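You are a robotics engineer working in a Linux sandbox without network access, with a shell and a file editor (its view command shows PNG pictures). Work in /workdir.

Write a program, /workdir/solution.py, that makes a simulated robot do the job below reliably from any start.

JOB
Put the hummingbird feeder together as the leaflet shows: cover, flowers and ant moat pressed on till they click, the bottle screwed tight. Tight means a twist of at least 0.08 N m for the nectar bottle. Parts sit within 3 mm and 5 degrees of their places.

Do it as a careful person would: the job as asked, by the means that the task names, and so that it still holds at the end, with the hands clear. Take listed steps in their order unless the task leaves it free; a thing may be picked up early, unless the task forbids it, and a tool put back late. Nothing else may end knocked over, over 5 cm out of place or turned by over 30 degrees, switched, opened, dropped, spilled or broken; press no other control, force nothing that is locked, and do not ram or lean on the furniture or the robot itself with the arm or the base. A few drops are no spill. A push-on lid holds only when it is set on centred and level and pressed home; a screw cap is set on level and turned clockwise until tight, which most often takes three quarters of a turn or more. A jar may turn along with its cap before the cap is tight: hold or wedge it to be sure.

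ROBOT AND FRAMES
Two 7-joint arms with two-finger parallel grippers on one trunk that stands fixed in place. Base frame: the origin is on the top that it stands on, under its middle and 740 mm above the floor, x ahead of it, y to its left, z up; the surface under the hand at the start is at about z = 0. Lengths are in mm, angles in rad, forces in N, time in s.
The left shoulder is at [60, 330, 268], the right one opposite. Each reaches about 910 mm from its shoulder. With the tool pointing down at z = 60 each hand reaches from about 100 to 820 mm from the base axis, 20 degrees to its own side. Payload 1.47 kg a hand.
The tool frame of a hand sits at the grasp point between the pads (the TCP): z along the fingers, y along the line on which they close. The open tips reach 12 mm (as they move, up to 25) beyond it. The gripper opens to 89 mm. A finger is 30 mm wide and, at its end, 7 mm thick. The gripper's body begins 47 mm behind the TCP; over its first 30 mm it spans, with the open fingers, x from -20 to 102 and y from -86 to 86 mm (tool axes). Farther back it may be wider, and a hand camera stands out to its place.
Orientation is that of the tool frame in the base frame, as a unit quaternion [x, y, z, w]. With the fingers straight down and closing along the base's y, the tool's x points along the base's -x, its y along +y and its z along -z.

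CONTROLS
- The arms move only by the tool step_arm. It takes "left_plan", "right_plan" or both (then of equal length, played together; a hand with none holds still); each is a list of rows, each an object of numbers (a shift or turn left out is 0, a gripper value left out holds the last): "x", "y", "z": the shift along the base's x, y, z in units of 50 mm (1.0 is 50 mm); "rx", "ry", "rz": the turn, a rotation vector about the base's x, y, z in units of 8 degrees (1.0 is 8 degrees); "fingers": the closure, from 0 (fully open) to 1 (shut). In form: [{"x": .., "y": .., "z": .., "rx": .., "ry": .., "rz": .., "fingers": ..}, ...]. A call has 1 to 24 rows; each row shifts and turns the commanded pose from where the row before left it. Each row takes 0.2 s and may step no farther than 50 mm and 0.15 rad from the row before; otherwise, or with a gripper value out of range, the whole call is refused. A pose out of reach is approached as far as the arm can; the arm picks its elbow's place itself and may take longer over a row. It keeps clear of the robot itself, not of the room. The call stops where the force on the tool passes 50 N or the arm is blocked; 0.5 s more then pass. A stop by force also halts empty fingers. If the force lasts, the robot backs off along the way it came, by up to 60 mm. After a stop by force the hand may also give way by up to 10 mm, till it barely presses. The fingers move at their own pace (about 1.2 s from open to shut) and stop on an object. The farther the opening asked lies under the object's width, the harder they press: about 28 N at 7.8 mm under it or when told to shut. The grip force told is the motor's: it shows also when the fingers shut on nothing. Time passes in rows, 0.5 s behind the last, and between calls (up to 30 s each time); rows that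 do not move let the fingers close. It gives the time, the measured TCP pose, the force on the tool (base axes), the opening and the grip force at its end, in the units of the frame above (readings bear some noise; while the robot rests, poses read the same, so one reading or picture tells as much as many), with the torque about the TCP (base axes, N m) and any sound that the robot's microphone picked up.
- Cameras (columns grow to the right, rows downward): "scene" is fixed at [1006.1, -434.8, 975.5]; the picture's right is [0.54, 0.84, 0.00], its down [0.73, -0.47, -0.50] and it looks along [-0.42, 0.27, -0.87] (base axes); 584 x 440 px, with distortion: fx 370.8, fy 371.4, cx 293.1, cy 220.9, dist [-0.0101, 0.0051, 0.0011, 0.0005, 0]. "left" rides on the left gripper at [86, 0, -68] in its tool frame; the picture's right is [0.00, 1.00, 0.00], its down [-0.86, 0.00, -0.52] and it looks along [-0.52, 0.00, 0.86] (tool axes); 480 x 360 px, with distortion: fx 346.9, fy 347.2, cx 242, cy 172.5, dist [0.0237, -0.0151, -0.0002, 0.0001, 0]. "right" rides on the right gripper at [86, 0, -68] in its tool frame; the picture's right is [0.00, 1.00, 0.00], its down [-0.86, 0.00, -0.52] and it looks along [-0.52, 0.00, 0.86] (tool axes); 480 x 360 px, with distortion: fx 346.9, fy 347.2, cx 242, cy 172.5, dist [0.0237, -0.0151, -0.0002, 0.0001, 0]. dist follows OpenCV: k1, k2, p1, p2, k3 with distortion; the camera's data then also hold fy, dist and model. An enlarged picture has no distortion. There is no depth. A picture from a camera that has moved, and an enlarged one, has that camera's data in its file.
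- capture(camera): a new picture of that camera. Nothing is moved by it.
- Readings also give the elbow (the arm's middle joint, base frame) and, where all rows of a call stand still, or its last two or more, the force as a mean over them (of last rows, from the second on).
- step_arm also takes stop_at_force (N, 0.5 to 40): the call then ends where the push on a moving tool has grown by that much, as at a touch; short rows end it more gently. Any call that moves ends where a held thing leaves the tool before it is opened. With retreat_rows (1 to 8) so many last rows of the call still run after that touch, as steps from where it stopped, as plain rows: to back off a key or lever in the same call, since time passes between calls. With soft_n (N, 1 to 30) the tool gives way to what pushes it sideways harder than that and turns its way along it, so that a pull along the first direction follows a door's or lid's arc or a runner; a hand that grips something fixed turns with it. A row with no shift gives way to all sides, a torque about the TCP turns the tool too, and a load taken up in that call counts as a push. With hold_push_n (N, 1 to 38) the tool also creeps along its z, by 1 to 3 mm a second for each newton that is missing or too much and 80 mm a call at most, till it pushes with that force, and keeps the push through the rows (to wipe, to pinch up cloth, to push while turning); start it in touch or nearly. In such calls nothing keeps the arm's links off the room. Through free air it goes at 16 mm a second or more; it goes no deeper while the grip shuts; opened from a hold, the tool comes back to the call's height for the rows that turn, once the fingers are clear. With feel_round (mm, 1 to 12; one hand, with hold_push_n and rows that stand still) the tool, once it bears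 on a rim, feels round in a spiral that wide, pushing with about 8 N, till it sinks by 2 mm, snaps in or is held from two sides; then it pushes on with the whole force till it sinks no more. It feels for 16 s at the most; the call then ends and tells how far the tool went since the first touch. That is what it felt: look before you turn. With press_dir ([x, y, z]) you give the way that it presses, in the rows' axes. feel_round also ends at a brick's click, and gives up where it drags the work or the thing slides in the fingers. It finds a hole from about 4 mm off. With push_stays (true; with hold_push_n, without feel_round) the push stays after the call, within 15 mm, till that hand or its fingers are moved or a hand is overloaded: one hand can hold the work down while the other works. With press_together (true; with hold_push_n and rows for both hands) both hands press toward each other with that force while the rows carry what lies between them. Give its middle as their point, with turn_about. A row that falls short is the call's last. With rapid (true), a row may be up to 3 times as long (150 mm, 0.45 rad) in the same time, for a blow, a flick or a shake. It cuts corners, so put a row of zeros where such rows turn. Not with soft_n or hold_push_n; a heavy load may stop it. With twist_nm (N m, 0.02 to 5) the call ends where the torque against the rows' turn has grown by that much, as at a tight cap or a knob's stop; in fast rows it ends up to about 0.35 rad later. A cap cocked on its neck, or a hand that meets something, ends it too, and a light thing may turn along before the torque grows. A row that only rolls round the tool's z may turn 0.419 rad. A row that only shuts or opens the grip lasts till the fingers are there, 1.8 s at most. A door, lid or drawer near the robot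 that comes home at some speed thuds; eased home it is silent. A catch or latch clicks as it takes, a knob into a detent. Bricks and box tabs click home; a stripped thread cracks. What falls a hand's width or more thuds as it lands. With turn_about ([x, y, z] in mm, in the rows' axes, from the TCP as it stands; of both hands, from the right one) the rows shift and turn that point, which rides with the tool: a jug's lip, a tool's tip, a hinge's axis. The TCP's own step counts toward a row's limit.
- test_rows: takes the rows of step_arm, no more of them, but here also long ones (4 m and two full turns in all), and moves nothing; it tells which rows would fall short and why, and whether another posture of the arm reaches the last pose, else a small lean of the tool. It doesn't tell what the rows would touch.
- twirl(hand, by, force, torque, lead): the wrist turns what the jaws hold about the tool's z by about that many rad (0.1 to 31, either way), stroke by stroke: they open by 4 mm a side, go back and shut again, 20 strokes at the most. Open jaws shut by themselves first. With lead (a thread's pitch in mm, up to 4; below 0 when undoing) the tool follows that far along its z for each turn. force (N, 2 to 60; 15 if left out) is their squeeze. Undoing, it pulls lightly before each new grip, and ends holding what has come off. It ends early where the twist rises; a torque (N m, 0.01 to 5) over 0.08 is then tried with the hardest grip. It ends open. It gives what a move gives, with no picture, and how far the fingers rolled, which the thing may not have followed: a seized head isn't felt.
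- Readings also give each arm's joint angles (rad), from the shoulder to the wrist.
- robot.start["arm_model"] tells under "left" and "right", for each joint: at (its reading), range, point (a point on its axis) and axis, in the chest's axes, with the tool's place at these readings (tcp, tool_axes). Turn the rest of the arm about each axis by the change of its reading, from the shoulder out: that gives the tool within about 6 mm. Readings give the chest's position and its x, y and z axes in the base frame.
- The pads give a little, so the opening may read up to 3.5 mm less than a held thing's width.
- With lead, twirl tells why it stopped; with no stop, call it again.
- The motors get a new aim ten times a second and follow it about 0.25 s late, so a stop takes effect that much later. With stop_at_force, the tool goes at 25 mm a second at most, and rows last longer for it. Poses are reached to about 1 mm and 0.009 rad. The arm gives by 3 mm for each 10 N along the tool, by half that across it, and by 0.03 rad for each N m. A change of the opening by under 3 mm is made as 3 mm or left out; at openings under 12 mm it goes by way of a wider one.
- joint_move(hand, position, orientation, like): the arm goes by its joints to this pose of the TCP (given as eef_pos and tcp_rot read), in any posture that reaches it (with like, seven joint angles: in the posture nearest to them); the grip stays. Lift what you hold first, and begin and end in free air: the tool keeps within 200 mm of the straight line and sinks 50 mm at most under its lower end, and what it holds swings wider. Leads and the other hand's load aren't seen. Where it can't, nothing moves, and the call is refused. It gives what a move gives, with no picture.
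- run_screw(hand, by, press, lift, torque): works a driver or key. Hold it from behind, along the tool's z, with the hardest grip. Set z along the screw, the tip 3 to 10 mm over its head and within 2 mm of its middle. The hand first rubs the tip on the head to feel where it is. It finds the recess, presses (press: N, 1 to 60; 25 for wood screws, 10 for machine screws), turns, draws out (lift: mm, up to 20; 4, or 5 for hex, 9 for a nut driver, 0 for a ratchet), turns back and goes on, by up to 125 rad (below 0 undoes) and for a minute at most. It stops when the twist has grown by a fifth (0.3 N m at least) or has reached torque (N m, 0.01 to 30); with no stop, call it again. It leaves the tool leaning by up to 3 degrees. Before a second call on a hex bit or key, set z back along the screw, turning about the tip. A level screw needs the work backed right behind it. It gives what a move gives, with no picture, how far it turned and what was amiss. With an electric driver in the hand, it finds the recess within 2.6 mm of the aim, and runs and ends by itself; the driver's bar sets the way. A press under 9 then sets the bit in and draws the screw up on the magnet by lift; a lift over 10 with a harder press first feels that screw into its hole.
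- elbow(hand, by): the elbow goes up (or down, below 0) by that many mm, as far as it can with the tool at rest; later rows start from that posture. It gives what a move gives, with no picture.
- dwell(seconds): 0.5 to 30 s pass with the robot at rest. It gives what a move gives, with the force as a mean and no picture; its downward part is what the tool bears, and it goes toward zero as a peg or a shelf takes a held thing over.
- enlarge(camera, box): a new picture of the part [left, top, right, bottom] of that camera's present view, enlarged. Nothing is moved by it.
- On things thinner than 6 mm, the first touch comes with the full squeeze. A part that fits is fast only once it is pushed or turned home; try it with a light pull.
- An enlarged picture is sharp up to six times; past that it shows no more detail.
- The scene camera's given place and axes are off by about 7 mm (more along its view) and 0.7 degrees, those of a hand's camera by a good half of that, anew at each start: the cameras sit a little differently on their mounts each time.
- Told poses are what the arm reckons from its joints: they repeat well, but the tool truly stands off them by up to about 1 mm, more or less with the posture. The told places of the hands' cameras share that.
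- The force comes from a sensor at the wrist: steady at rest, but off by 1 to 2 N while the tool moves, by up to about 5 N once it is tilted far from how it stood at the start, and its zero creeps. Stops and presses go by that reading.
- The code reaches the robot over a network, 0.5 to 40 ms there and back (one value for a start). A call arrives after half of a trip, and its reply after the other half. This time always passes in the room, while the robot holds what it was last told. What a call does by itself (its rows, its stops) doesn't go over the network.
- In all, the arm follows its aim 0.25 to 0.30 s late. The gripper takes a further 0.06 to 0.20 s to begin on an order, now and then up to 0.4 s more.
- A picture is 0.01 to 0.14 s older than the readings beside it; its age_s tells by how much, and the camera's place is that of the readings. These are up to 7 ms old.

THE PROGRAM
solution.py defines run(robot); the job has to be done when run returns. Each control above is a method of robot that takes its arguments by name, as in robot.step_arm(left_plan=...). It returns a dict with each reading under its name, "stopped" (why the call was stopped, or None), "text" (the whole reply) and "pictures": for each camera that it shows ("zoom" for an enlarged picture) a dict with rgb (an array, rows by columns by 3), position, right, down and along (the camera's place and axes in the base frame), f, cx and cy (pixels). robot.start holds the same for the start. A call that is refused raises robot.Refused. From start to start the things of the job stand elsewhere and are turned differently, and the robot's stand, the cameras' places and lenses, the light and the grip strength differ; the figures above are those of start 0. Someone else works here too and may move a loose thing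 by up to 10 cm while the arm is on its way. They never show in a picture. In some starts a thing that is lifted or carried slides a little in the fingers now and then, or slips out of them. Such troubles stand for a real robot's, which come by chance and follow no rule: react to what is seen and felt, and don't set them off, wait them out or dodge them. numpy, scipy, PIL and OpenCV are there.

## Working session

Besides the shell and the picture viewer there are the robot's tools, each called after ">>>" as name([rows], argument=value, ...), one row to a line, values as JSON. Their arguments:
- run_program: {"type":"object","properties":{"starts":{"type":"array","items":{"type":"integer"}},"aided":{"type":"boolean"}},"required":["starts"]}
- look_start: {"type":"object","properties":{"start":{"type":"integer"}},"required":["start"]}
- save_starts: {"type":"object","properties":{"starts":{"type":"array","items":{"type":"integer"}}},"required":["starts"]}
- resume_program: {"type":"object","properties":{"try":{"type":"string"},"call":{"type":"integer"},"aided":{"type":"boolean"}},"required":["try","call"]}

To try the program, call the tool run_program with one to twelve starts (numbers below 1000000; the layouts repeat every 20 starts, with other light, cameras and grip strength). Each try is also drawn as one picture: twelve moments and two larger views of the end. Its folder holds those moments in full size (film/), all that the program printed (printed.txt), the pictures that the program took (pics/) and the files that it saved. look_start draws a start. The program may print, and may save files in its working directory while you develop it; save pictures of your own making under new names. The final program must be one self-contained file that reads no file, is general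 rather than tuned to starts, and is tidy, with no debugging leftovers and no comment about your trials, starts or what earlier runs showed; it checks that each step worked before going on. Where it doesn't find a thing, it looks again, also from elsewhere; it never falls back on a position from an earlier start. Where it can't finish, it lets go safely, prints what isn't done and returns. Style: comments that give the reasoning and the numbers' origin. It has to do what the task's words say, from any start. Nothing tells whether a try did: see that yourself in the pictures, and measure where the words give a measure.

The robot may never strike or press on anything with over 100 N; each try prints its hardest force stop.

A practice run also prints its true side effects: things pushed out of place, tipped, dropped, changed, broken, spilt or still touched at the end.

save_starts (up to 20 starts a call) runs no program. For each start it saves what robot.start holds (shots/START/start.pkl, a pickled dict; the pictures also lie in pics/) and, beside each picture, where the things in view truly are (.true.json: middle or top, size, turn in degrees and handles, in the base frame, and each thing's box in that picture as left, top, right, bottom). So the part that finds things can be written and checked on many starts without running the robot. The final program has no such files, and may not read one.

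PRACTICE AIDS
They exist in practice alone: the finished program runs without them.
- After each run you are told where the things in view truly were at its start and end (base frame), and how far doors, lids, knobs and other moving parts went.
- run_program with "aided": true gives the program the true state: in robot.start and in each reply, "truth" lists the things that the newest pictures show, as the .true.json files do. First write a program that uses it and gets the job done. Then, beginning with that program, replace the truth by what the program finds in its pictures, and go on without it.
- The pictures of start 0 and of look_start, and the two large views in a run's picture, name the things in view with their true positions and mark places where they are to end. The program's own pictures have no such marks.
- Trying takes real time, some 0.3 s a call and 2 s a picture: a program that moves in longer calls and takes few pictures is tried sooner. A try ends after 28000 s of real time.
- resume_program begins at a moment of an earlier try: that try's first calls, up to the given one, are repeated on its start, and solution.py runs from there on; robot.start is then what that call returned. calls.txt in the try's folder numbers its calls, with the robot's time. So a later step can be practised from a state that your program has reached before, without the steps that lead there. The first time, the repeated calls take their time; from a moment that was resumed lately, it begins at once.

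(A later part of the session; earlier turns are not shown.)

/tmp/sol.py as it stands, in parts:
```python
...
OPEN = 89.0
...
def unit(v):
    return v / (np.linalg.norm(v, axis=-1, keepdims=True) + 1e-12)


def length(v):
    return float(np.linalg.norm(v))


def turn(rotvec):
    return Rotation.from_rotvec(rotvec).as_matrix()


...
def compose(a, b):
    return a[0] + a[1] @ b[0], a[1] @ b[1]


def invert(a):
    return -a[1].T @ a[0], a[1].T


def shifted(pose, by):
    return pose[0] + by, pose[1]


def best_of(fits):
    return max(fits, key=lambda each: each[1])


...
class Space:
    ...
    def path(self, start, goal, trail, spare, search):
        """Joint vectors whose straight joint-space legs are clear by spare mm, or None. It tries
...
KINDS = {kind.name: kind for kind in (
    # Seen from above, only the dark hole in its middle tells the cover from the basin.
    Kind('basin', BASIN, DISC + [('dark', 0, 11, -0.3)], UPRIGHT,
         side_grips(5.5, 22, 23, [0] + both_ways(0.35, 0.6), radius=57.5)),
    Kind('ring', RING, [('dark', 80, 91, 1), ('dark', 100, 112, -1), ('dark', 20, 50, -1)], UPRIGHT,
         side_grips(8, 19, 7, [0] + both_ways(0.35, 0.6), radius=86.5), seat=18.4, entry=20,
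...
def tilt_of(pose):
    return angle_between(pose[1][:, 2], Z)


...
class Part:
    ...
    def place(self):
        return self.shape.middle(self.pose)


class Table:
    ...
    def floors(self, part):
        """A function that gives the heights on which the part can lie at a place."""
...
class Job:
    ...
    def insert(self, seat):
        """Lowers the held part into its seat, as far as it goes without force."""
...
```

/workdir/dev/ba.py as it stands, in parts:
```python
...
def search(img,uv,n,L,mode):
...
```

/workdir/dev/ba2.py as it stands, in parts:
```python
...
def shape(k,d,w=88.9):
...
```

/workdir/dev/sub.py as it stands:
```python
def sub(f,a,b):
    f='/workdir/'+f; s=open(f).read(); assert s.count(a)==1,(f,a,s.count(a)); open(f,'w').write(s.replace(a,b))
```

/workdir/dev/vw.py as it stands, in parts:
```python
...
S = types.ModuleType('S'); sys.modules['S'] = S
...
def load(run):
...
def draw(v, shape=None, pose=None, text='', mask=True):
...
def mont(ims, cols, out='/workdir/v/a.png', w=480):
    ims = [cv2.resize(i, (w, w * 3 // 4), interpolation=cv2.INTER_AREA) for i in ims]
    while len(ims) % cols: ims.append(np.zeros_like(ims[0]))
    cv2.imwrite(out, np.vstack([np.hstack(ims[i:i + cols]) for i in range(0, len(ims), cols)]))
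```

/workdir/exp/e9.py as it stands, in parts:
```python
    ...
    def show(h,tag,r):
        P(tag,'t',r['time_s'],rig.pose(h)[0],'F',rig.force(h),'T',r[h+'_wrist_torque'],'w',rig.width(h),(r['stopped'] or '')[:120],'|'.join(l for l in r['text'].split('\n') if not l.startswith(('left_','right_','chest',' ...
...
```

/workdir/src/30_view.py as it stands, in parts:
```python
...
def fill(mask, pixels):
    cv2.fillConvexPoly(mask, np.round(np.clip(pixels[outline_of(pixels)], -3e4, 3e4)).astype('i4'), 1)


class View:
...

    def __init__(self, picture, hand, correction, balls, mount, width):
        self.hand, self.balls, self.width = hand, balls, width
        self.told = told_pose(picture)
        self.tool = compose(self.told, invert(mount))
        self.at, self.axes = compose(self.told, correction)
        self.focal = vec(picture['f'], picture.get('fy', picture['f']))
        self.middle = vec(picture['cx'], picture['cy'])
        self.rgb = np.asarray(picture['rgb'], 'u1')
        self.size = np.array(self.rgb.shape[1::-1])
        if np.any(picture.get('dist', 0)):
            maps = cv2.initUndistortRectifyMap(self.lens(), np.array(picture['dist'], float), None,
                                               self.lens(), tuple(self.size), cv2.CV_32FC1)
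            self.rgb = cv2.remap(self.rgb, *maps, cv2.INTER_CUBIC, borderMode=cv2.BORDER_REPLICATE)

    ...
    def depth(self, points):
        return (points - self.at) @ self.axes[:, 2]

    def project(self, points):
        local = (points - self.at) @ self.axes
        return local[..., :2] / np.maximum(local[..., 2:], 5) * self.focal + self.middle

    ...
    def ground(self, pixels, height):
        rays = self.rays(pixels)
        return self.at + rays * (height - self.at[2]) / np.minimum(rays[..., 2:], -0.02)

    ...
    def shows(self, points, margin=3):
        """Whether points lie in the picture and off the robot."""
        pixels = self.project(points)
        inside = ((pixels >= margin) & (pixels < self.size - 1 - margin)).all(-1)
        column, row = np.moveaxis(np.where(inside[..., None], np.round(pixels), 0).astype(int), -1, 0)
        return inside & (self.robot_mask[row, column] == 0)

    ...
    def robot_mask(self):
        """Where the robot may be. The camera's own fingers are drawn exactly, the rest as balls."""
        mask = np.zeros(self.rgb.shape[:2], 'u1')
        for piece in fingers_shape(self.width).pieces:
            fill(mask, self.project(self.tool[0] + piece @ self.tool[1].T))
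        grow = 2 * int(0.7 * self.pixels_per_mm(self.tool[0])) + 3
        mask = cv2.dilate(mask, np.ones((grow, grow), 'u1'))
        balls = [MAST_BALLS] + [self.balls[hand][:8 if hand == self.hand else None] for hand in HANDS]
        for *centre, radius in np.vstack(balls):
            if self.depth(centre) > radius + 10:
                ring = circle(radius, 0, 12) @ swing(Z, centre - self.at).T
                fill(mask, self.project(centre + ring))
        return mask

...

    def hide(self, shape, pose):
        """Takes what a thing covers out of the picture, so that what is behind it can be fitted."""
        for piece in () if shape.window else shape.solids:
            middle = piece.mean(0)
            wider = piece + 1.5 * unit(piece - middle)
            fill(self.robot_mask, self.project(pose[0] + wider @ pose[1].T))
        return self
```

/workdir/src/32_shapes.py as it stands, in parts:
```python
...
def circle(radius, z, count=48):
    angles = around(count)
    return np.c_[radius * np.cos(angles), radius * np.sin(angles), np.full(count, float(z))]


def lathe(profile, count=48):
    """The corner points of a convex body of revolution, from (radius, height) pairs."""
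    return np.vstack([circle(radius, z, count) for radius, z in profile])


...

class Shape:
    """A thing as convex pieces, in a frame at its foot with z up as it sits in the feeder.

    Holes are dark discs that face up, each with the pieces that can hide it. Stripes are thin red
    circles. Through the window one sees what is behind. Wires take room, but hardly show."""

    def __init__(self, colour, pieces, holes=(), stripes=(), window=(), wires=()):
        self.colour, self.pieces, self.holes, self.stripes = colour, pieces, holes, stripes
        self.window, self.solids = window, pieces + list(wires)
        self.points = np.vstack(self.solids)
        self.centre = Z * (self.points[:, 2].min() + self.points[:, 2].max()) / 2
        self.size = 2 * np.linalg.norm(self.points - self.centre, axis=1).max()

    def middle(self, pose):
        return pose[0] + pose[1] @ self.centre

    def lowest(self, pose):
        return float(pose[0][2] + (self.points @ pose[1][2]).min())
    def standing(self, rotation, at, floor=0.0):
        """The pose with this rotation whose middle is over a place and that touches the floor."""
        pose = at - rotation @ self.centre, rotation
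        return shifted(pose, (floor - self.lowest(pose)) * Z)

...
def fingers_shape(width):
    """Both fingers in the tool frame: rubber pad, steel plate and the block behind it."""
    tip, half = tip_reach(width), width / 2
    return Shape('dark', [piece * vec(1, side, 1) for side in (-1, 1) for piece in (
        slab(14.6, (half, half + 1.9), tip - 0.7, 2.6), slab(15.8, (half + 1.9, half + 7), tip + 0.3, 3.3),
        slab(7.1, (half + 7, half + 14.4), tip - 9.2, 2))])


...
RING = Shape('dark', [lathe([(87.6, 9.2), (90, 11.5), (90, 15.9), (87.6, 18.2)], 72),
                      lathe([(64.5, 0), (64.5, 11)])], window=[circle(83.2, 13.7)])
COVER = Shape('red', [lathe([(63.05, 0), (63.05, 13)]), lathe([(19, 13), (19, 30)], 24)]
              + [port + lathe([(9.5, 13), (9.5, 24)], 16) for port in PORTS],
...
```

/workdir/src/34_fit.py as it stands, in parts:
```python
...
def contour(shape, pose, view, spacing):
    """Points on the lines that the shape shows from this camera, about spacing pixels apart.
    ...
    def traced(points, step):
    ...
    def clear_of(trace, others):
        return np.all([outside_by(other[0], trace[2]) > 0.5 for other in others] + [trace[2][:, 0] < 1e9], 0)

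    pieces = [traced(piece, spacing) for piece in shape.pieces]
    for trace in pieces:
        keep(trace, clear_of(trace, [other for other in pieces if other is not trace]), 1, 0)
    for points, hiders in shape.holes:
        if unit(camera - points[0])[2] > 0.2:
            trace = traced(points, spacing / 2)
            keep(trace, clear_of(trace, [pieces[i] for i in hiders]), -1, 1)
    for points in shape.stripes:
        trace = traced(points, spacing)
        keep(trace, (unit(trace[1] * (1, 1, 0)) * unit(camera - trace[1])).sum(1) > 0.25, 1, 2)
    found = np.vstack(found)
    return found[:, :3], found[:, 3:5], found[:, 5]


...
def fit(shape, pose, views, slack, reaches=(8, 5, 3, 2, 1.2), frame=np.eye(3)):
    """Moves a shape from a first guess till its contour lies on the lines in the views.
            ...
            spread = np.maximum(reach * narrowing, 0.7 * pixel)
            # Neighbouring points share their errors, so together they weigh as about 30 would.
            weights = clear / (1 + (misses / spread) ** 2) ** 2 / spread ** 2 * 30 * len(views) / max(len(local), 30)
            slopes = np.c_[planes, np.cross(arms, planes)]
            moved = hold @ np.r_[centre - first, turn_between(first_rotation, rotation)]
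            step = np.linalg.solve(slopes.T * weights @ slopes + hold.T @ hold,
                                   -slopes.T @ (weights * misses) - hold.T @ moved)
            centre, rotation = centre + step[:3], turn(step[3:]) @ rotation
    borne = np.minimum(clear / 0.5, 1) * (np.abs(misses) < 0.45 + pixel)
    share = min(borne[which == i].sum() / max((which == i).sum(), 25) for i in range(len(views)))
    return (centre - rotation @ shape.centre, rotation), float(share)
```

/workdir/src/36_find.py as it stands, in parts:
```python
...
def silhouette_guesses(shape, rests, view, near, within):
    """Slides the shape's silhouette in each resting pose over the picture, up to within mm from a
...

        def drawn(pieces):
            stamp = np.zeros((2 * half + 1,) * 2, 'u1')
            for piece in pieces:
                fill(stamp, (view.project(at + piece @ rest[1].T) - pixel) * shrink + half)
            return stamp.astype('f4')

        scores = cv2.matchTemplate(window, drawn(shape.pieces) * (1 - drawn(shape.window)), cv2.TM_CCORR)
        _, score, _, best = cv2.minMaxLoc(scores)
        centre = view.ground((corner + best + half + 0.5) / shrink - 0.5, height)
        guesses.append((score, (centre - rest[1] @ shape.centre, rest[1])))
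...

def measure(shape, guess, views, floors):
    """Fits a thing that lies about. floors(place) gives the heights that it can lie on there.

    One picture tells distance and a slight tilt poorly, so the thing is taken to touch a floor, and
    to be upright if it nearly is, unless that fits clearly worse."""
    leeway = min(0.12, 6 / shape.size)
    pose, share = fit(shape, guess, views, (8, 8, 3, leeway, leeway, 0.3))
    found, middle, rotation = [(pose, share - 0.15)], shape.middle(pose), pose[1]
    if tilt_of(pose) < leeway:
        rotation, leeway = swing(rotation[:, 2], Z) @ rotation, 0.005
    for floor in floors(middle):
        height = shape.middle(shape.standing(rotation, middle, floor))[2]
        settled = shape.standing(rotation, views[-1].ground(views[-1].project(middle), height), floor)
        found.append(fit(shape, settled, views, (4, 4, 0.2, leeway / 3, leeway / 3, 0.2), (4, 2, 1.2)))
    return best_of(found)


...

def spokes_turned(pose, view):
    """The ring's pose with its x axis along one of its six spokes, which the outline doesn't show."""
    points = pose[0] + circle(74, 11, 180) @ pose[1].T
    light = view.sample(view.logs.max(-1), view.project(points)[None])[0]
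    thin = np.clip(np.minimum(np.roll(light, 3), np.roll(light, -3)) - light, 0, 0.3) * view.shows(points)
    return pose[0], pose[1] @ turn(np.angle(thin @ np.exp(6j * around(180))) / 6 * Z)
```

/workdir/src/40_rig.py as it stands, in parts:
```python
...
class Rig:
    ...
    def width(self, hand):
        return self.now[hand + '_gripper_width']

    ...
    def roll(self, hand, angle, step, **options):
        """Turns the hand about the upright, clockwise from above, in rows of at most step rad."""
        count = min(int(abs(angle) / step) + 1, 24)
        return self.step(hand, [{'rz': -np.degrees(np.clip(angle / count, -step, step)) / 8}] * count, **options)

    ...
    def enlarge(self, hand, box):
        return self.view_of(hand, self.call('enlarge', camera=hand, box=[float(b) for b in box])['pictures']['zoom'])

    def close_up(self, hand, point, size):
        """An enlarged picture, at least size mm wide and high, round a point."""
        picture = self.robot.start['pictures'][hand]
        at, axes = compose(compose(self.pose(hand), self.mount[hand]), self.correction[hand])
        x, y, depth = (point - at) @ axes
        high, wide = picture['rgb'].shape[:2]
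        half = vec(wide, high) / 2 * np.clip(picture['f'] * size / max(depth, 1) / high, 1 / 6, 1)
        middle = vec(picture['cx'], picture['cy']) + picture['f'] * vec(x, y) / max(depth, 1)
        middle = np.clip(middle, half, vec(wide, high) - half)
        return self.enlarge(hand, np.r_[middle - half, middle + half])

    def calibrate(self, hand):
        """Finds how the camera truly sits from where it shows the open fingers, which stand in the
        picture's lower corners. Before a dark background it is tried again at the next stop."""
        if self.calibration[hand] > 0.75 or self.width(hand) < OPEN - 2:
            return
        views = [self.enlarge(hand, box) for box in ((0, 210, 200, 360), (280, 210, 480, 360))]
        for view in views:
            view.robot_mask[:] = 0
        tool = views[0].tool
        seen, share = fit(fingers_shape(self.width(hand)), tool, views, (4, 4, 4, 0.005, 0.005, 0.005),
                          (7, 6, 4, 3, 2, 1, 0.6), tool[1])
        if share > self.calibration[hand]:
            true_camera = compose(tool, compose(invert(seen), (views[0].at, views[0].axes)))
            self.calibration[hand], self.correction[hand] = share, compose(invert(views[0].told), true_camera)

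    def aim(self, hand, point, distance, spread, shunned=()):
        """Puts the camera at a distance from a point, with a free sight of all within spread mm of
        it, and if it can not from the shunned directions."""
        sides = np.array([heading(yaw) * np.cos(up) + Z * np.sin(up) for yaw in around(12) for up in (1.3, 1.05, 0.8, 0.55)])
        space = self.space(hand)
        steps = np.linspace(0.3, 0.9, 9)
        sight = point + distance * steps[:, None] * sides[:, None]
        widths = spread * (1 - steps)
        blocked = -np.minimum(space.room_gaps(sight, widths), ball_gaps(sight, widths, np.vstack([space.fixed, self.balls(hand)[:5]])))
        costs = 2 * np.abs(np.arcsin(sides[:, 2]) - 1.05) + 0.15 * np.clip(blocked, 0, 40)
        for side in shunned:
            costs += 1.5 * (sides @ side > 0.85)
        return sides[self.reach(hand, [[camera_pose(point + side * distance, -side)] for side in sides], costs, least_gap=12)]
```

View /workdir/v/a.png

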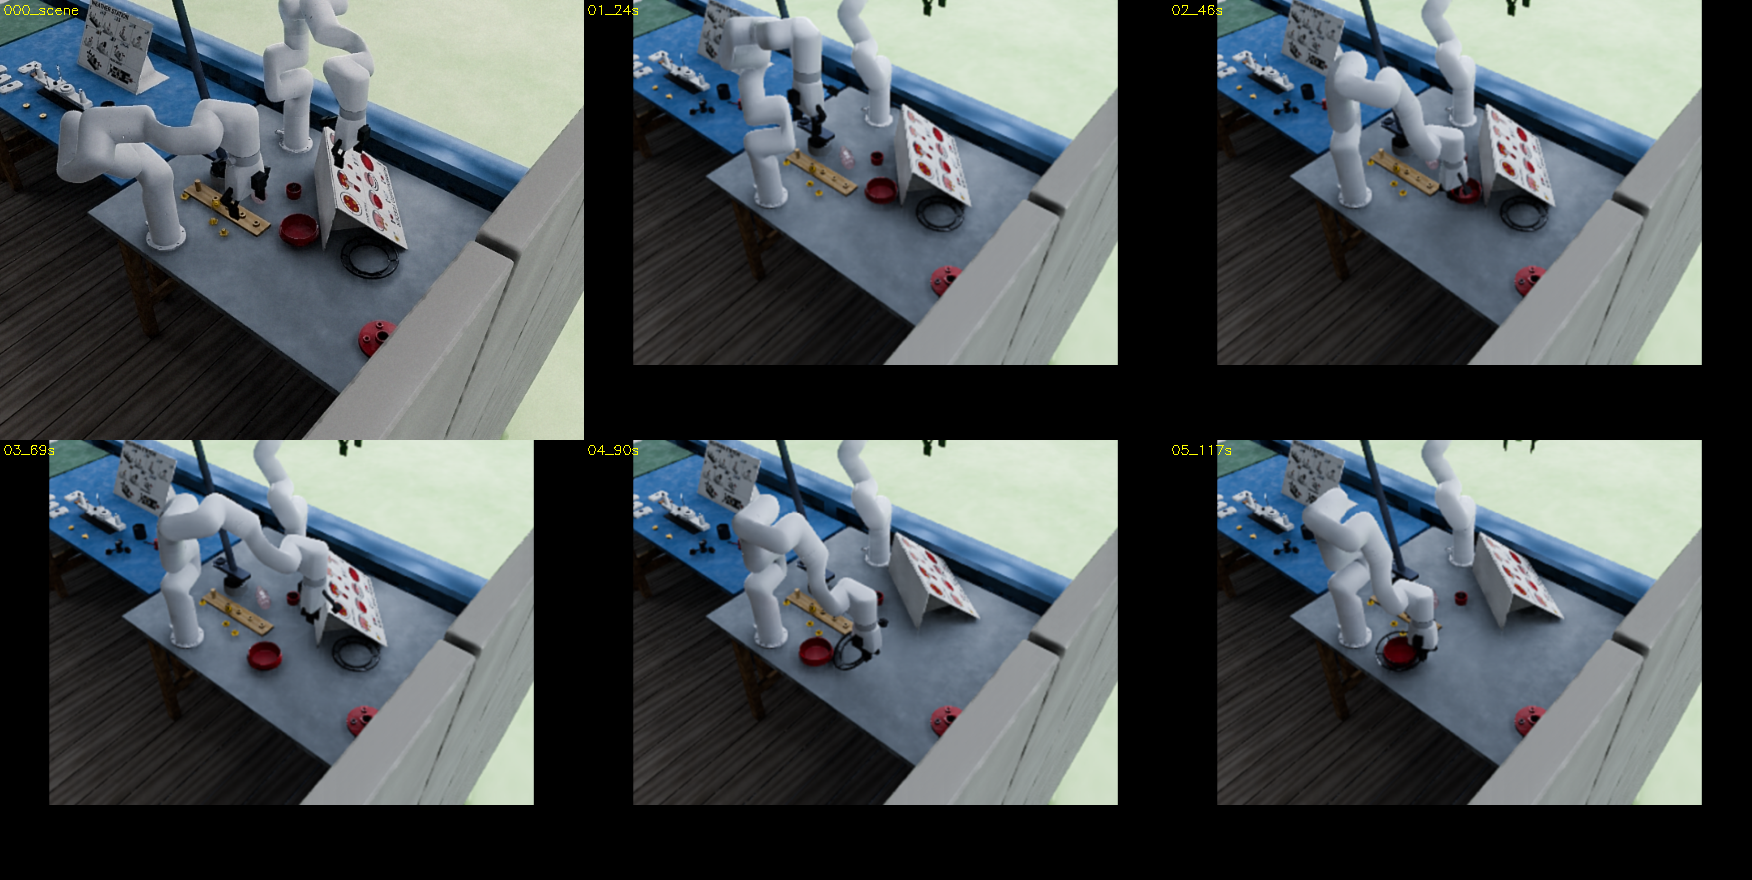

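```bash
cd /workdir; cp -r src dev/src_016
cat > dev/e1.py <<'EOF'
from sub import sub
# ---- view
sub('src/30_view.py', """    def __init__(self, picture, hand, correction, balls, mount, width):
        self.hand, self.balls, self.width = hand, balls, width
""", """    def __init__(self, picture, hand, correction, balls, mount, width):
        self.hand, self.balls, self.width = hand, balls, width
        self.far = np.inf  # the distance of what it was taken for; nothing behind that can hide it
""")
sub('src/30_view.py', "            if self.depth(centre) > radius + 10:", "            if radius + 10 < self.depth(centre) < self.far + radius / 2:")
sub('src/30_view.py', '''    def hide(self, shape, pose):
        """Takes what a thing covers out of the picture, so that what is behind it can be fitted."""
        for piece in () if shape.window else shape.solids:
            middle = piece.mean(0)
            wider = piece + 1.5 * unit(piece - middle)
            fill(self.robot_mask, self.project(pose[0] + wider @ pose[1].T))
        return self
''', '''    def hide(self, shape, pose, margin=1.5, before=None):
        """Takes what a thing covers out of the picture: all of it, or its pieces before a point."""
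        for piece in shape.screens:
            points = pose[0] + piece @ pose[1].T
            middle = points.mean(0)
            if self.depth(middle) > 20 and (before is None or (
                    points[:, 2].max() > before[2] and (middle - before)[:2] @ (self.at - before)[:2] > 0)):
                fill(self.robot_mask, self.project(points + margin * unit(points - middle)))
''')
# ---- shapes
sub('src/32_shapes.py', '''class Shape:''', '''def hoop(inner, outer, low, high):
    """A ring as 24 convex lengths."""
    corners = np.stack([circle(radius, z, 24) for radius in (inner, outer) for z in (low, high)], 1)
    return list(np.concatenate([corners, np.roll(corners, 1, 0)], 1))


class Shape:''')
sub('src/32_shapes.py', '''    circles. Through the window one sees what is behind. Wires take room, but hardly show."""

    def __init__(self, colour, pieces, holes=(), stripes=(), window=(), wires=()):
        self.colour, self.pieces, self.holes, self.stripes = colour, pieces, holes, stripes
        self.window, self.solids = window, pieces + list(wires)
''', '''    circles. Wires take room, but hardly show. Screens are what is opaque of an open thing."""

    def __init__(self, colour, pieces, holes=(), stripes=(), wires=(), screens=()):
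        self.colour, self.pieces, self.holes, self.stripes = colour, pieces, holes, stripes
        self.solids = pieces + list(wires)
        self.screens = screens or self.solids
''')
sub('src/32_shapes.py', "lathe([(64.5, 0), (64.5, 11)])], window=[circle(83.2, 13.7)])", "lathe([(64.5, 0), (64.5, 11)])],\n             screens=hoop(83, 90, 9.5, 18) + hoop(60, 64.5, 0, 11))")
sub('src/36_find.py', '''
        def drawn(pieces):
            stamp = np.zeros((2 * half + 1,) * 2, 'u1')
            for piece in pieces:
                fill(stamp, (view.project(at + piece @ rest[1].T) - pixel) * shrink + half)
            return stamp.astype('f4')

        scores = cv2.matchTemplate(window, drawn(shape.pieces) * (1 - drawn(shape.window)), cv2.TM_CCORR)
''', '''        stamp = np.zeros((2 * half + 1,) * 2, 'u1')
        for piece in shape.screens:
            fill(stamp, (view.project(at + piece @ rest[1].T) - pixel) * shrink + half)
        scores = cv2.matchTemplate(window, stamp.astype('f4'), cv2.TM_CCORR)
''')
# ---- measuring
a=open('/workdir/src/36_find.py').read(); i=a.index('def measure('); j=a.index('def spokes_turned')
open('/workdir/src/36_find.py','w').write(a[:i]+'''def measure(shape, guess, view, floors):
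    """Fits a thing that lies about. floors(place) gives the heights that it can lie on there.

    One picture tells distance and a slight tilt poorly. So the thing is taken to rest on a floor
    as guessed, unless it fits clearly better leaning, or even lying on something unknown."""
    loose, share = fit(shape, guess, [view], (8, 8, 3, 0.12, 0.12, 0.3))
    found = [(loose, share - 0.2)]
    for (at, rotation), lean, doubt in ((guess, 0.003, 0.0), (loose, 0.03, 0.1)):
        middle = at + rotation @ shape.centre
        for floor in floors(middle):
            height = shape.middle(shape.standing(rotation, middle, floor))[2]
            start = shape.standing(rotation, view.ground(view.project(middle), height), floor)
            pose, share = fit(shape, start, [view], (8, 8, 0.4, lean, lean, 0.3))
            found.append((pose, share - doubt))
    return best_of(found)


def shown_share(shape, pose, view):
    return view.shows(pose[0] + contour(shape, pose, view, 4)[0] @ pose[1].T).mean()


def recognise(kind, view, near, floors, within=35):
    """The pose and share of the best fit to a part that lies within some mm of a place. A fit that
    is mostly hidden counts for less: a few stray edges would bear it out."""
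    guesses = []
    for rests in kind.rests:
        poses = [kind.shape.standing(rest, near, max(floors(near))) for rest in rests]
        guesses += silhouette_guesses(kind.shape, poses, view, near, within)[:kind.tries]
    found = [measure(kind.shape, guess, view, floors) for guess in guesses]
    return best_of((pose, share * min(1, shown_share(kind.shape, pose, view) / 0.6)) for pose, share in found)


'''+a[j:])
sub('src/34_fit.py', "trace = traced(points, spacing / 2)", "trace = traced(points, spacing / 3)")
sub('src/34_fit.py', "(np.abs(misses) < 0.45 + pixel)", "(np.abs(misses) < 0.35 + shape.size / 300 + pixel)")
# ---- rig
sub('src/40_rig.py', """        return self.enlarge(hand, np.r_[middle - half, middle + half])
""", """        view = self.enlarge(hand, np.r_[middle - half, middle + half])
        view.far = depth
        return view
""")
a=open('/workdir/src/40_rig.py').read(); i=a.index('    def calibrate('); j=a.index('    def aim(')
open('/workdir/src/40_rig.py','w').write(a[:i]+'''    def calibrate(self, hand):
        """Finds how the camera truly sits from where it shows the open fingers, which stand in the
        picture's lower corners. Before a dark background it is tried again at the next stop."""
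        if self.calibration[hand] > 0.9 or self.width(hand) < OPEN - 2:
            return
        views = [self.enlarge(hand, box) for box in ((0, 210, 200, 360), (280, 210, 480, 360))]
        for view in views:
            view.robot_mask[:] = 0
        tool, camera = views[0].tool, (views[0].at, views[0].axes)
        # The camera may sit 10 mm off, but the fit only holds on to edges within about 3 mm.
        steps = (0, 4, -4, 8, -8)
        for off in sorted((vec(right, 0, along) for right in steps for along in steps), key=length):
            seen, share = fit(fingers_shape(self.width(hand)), shifted(tool, camera[1] @ off), views,
                              (4, 4, 4, 0.005, 0.005, 0.005), (7, 5, 3, 2, 1, 0.6), tool[1])
            if share > self.calibration[hand]:
                self.calibration[hand] = share
                self.correction[hand] = compose(invert(views[0].told), compose(tool, compose(invert(seen), camera)))
            if share > 0.9:
                return

'''+a[j:])
EOF
cd dev; cat sub.py; python3 e1.py
cat > mk1.py <<'EOF'
"""collects the logged close-ups of runs with proper calibration into one pickle of cases"""
from vw import *
import sys,re
def calib(V,hand):
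    ids=[i for i,d in V.items() if 'calibrate' in d['where'] and d['hand']==hand]; best=(None,0)
    for a,b in list(zip(ids[::2],ids[1::2]))[:3]:
        vs=[view(V[a],S.NO_CORRECTION),view(V[b],S.NO_CORRECTION)]
        for v in vs: v.robot_mask[:]=0
        tool=vs[0].tool; sh=S.fingers_shape(vs[0].width)
        seen,share=S.best_of([S.fit(sh,S.shifted(tool,vs[0].axes@(x,0,z)),vs,(4,4,4,.005,.005,.005),(7,5,3,2,1,.6),tool[1]) for x in (0,-5,5) for z in (0,-7,7)])
        if share>best[1]: best=S.compose(S.invert(vs[0].told),S.compose(tool,S.compose(S.invert(seen),vs[0].told))),share
    return best[0]
for run in sys.argv[1:]:
    V,F=load(run); C={h:calib(V,h) for h in S.HANDS}
    pickle.dump(C,open(f'/workdir/runs/{run}/calib.pkl','wb'))
EOF
python3 mk1.py 016_start{0,1,2,3,4,5,6,7}; python3 - <<'EOF'
import sys; sys.path.insert(0,'/workdir/dev')
from vw import *
V,F=load('016_start0'); print([ (t['name'],t['centre'],t['yaw'],t['tilt'],t['size']) for t in V[10]['truth']])
EOF
```

```text
def sub(f,a,b):
    f='/workdir/'+f; s=open(f).read(); assert s.count(a)==1,(f,a,s.count(a)); open(f,'w').write(s.replace(a,b))
[('feeder basin', [432.0, -124.0, 20.0], -155.0, 0, [132.0, 132.0, 40.0]), ('perch ring', [656.0, -168.0, 10.0], -83.0, 0, [183.0, 183.0, 19.0]), ('feeder cover', [872.0, -249.0, 15.0], -59.0, 0, [129.0, 129.0, 30.0]), ('plastic flower', [-26.0, -193.0, 13.0], 152.0, 0, [29.0, 28.0, 25.0]), ('plastic flower', [145.0, -29.0, 13.0], -149.0, 0, [29.0, 28.0, 25.0]), ('plastic flower', [273.0, -170.0, 13.0], 105.0, 0, [29.0, 28.0, 25.0]), ('plastic flower', [255.0, -51.0, 11.0], -11.0, 124, [29.0, 28.0, 25.0]), ('nectar bottle', [43.0, -188.0, 29.0], -134.0, 78, [54.0, 54.0, 120.0]), ('ant moat', [253.0, 2.0, 28.0], -83.0, 0, [56.0, 56.0, 55.0]), ('feeder leaflet',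 [459.0, 313.0, 133.0], -4.0, 0, [420.0, 193.0, 265.0])]
```

```bash
cd /workdir/dev; cat > h1.py <<'EOF'
"""re-runs recognise on all logged identify/confirm close-ups; prints those that are off"""
from vw import *
import sys,re,time,collections,multiprocessing
def board_pose(run):
    l=[x for x in open(f'/workdir/runs/{run}/log.txt') if 'BOARD' in x][0]
    m=re.search(r'BOARD \[([^\]]*)\] (-?\d+)',l); c=np.array(m.group(1).split(),float)
    return c*(1,1,0), S.turn(np.radians(float(m.group(2)))*S.Z)
def one(run):
    V,F=load(run); C=pickle.load(open(f'/workdir/runs/{run}/calib.pkl','rb')); B=board_pose(run); out=[]; rng=np.random.default_rng(0); seen=collections.Counter()
    for f in F:
        w,name=f['name'].split('_')
        if w not in sys.argv[1].split(',') or name not in sys.argv[2].split(','): continue
        d=V[f['id']]; v=view(d,C[d['hand']]); kind=S.KINDS[name]
        T=[t for t in d['truth'] if name in t['name'] and t['foot_top_z'][0]<25]
        if not T: continue
        t=min(T,key=lambda t:S.length(t['centre']-kind.shape.middle(f['pose']))); c=np.array(t['centre'])
        if S.length(v.project(c)-v.size/2)>130: continue
        key=(name,tuple(c//8),tuple(v.at//40)); seen[key]+=1
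        if seen[key]>1: continue
        v.far=v.depth(c); v.hide(S.BOARD,B,before=c)
        def floors(p):
            if name=='ring' and t['foot_top_z'][0]>15: return [18.4]
            ins=(S.vec(172.5,35)-np.abs(((p-B[0])@B[1])[:2])).min()
            return [12.]*(ins>-10).item()+[0.]*(ins<10).item()
        near=c+np.r_[rng.uniform(-8,8,2),0]; t0=time.process_time()
        pose,share=S.recognise(kind,v,near,floors)
        e=kind.shape.middle(pose)-c; tilt=np.degrees(S.tilt_of(pose))
        bad=S.length(e[:2])>3 or abs(e[2])>3 or abs(tilt-t['tilt'])>6 or share<kind.enough+0.1
        out.append((run,f['id'],w,name,e,tilt,t['tilt'],share,bad,time.process_time()-t0,draw(v,kind.shape,pose,'%s %d %.2f'%(run[-2:],f['id'],share)) if bad else None))
    return out
if __name__=='__main__':
    R=sum(multiprocessing.Pool(2).map(one,sys.argv[3:],1),[])
    for r in R:
        if r[8]: print(*r[:5],'tilt %.0f/%d share %.2f'%r[5:8])
    for n in sorted({r[3] for r in R}):
        g=[r for r in R if r[3]==n]; ok=[r for r in g if not r[8]]
        print(n,len(g),'bad',len(g)-len(ok),'rms',np.sqrt(np.mean([r[4]**2 for r in ok],0)),'share',np.percentile([r[7] for r in ok],(5,25,50)),'cpu %.2f'%np.mean([r[9] for r in g]))
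    ims=[r[10] for r in R if r[8]][:20]
    if ims: mont(ims,4 if len(ims)<13 else 5,w=380)
EOF
time python3 h1.py identify,confirm basin,ring,cover,flower,bottle,moat 016_start{0,1,2,3,4,5,6,7}
```

```text
016_start0 40 confirm flower [ -65.73 -285.67    1.35] tilt 0/124 share 0.00
016_start0 96 identify bottle [-3.45  1.51 -1.98] tilt 90/78 share 0.63
016_start1 39 confirm flower [-0.66  0.6  -0.62] tilt 0/0 share 0.31
016_start1 58 confirm flower [-0.52 -0.37 -0.6 ] tilt 0/0 share 0.46
016_start4 27 identify basin [ 3.49 -0.05 -0.47] tilt 0/0 share 0.99
016_start4 40 identify cover [ 2.91 -1.44 -0.12] tilt 0/0 share 1.00
016_start4 61 identify flower [-46.12  32.73  11.85] tilt 41/41 share 0.17
016_start4 64 identify flower [-54.14 -25.77  11.03] tilt 124/41 share 0.13
016_start4 66 identify flower [ 0.78 -1.83 -0.13] tilt 41/41 share 0.61
016_start5 88 identify bottle [ 10.9   11.72 -17.  ] tilt 90/117 share 0.25
016_start5 90 identify bottle [ 15.44  15.77 -18.01] tilt 90/118 share 0.17
016_start5 92 identify bottle [ -8.17  -4.83 -16.97] tilt 90/117 share 0.40
016_start5 94 identify bottle [  5.23  18.86 -16.99] tilt 90/117 share 0.44
016_start5 113 identify bottle [  2.35  -4.83 -17.  ] tilt 90/117 share 0.38
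016_start5 115 identify bottle [ -1.22  14.54 -16.99] tilt 90/117 share 0.45
016_start5 133 identify bottle [ 40.74  15.85 -18.  ] tilt 90/118 share 0.23
016_start5 136 identify bottle [ 16.8   -2.07 -18.  ] tilt 90/118 share 0.17
016_start5 156 identify bottle [ -2.97  -3.45 -18.  ] tilt 90/118 share 0.50
016_start5 158 identify bottle [  4.51  -6.49 -12.  ] tilt 90/108 share 0.57
016_start5 159 confirm bottle [-1.55  2.87 -8.04] tilt 96/108 share 0.50
016_start7 133 confirm flower [-47.    -0.43   1.3 ] tilt 0/124 share 0.98
basin 30 bad 1 rms [1.16 1.41 0.76] share [0.85 0.9  0.96] cpu 0.07
bottle 34 bad 12 rms [0.65 1.04 0.43] share [0.81 0.87 0.91] cpu 0.34
cover 18 bad 1 rms [1.2  0.76 0.19] share [0.93 0.96 0.99] cpu 0.55
flower 128 bad 7 rms [0.71 0.55 0.61] share [0.79 0.89 0.97] cpu 0.77
moat 8 bad 0 rms [0.86 0.49 0.25] share [0.97 0.97 0.99] cpu 0.24
ring 17 bad 0 rms [1.11 1.15 1.06] share [0.91 0.99 1.  ] cpu 0.07
real	1m20.145s
user	2m6.771s
sys	0m0.393s
```

View /workdir/v/a.png

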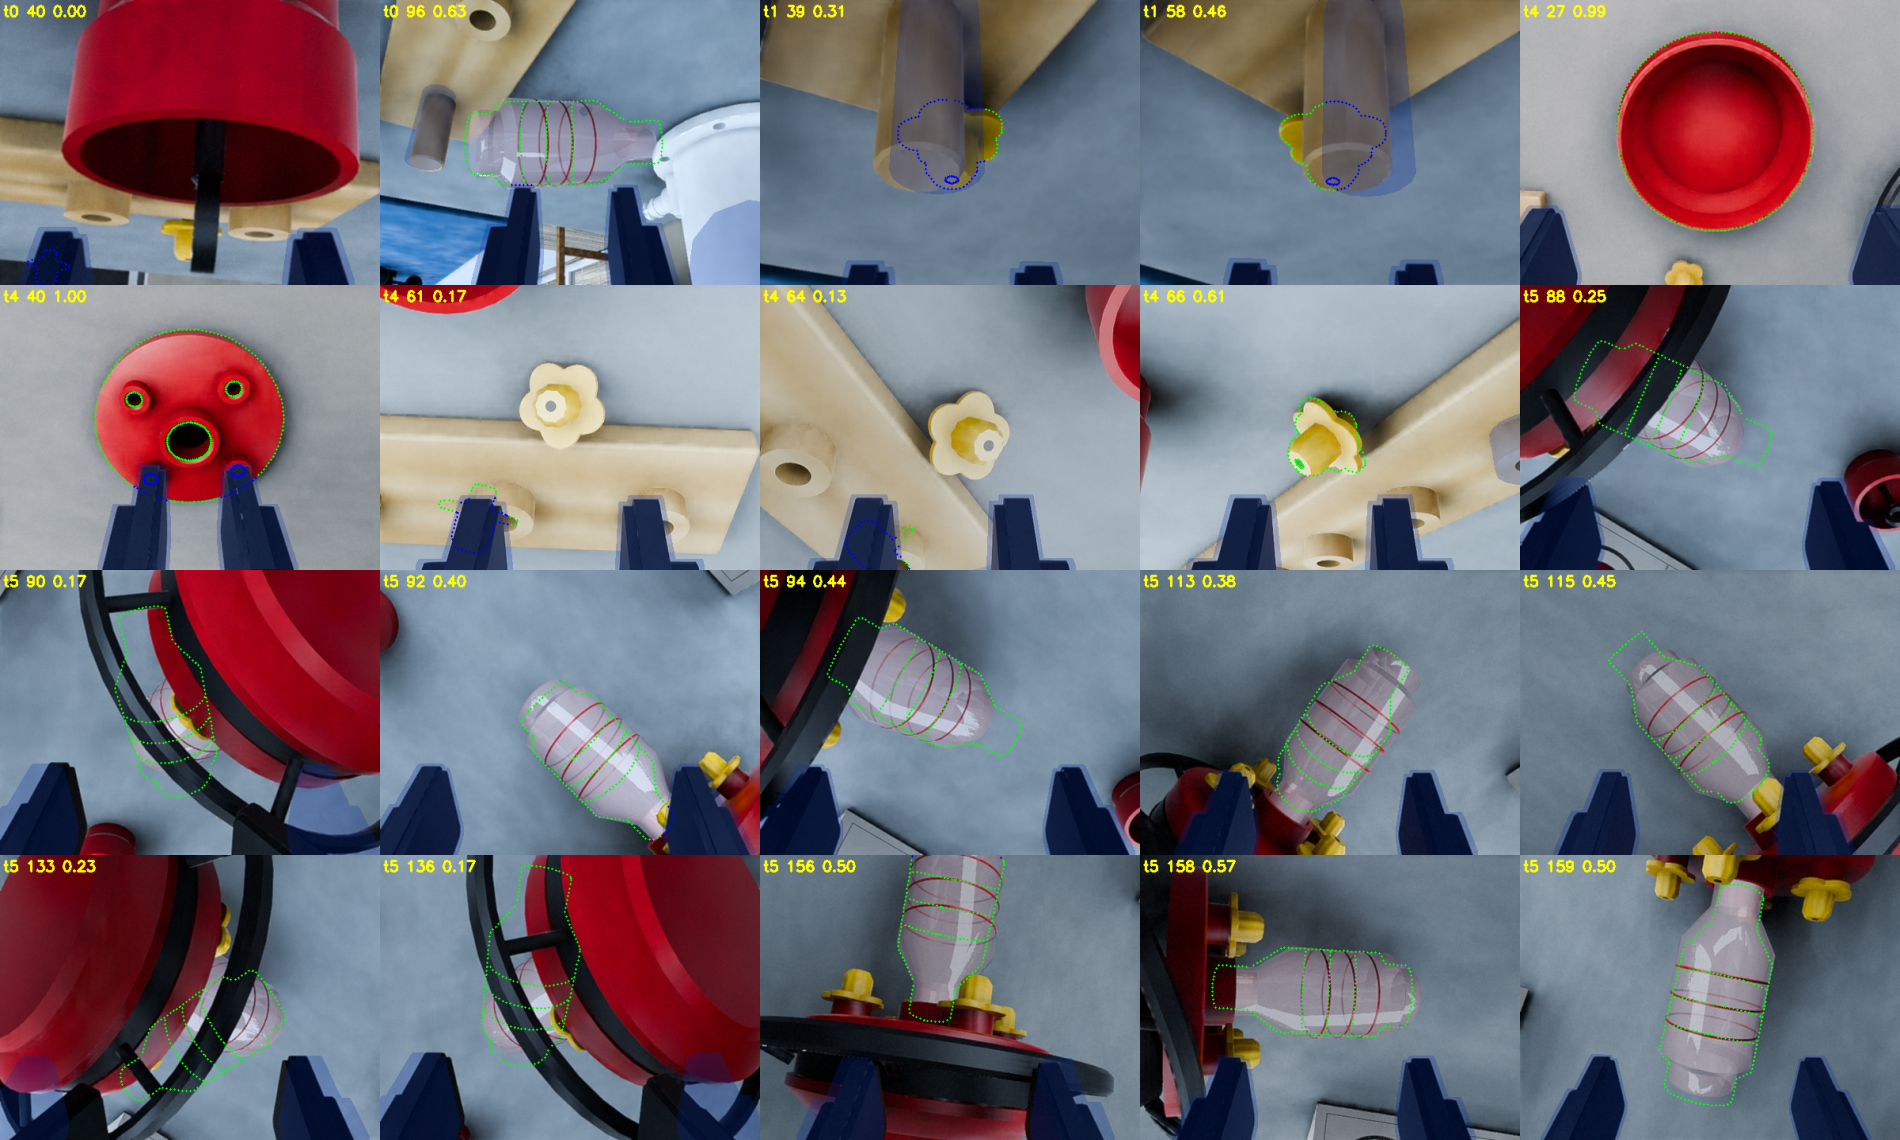

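```bash
cd /workdir; wc -l src/*.py exp/dev.py; cat build.sh
```

```text
    89 src/10_base.py
   288 src/20_arm.py
   124 src/30_view.py
   114 src/32_shapes.py
   103 src/33_kinds.py
   125 src/34_fit.py
   219 src/36_find.py
   233 src/40_rig.py
   287 src/50_table.py
   470 src/60_job.py
    87 exp/dev.py
  2139 total
#!/bin/bash
# build.sh [extra.py ...]: solution.py = src/*.py + extras
cd /workdir && cat src/*.py "$@" > solution.py && python3 -m py_compile solution.py
```

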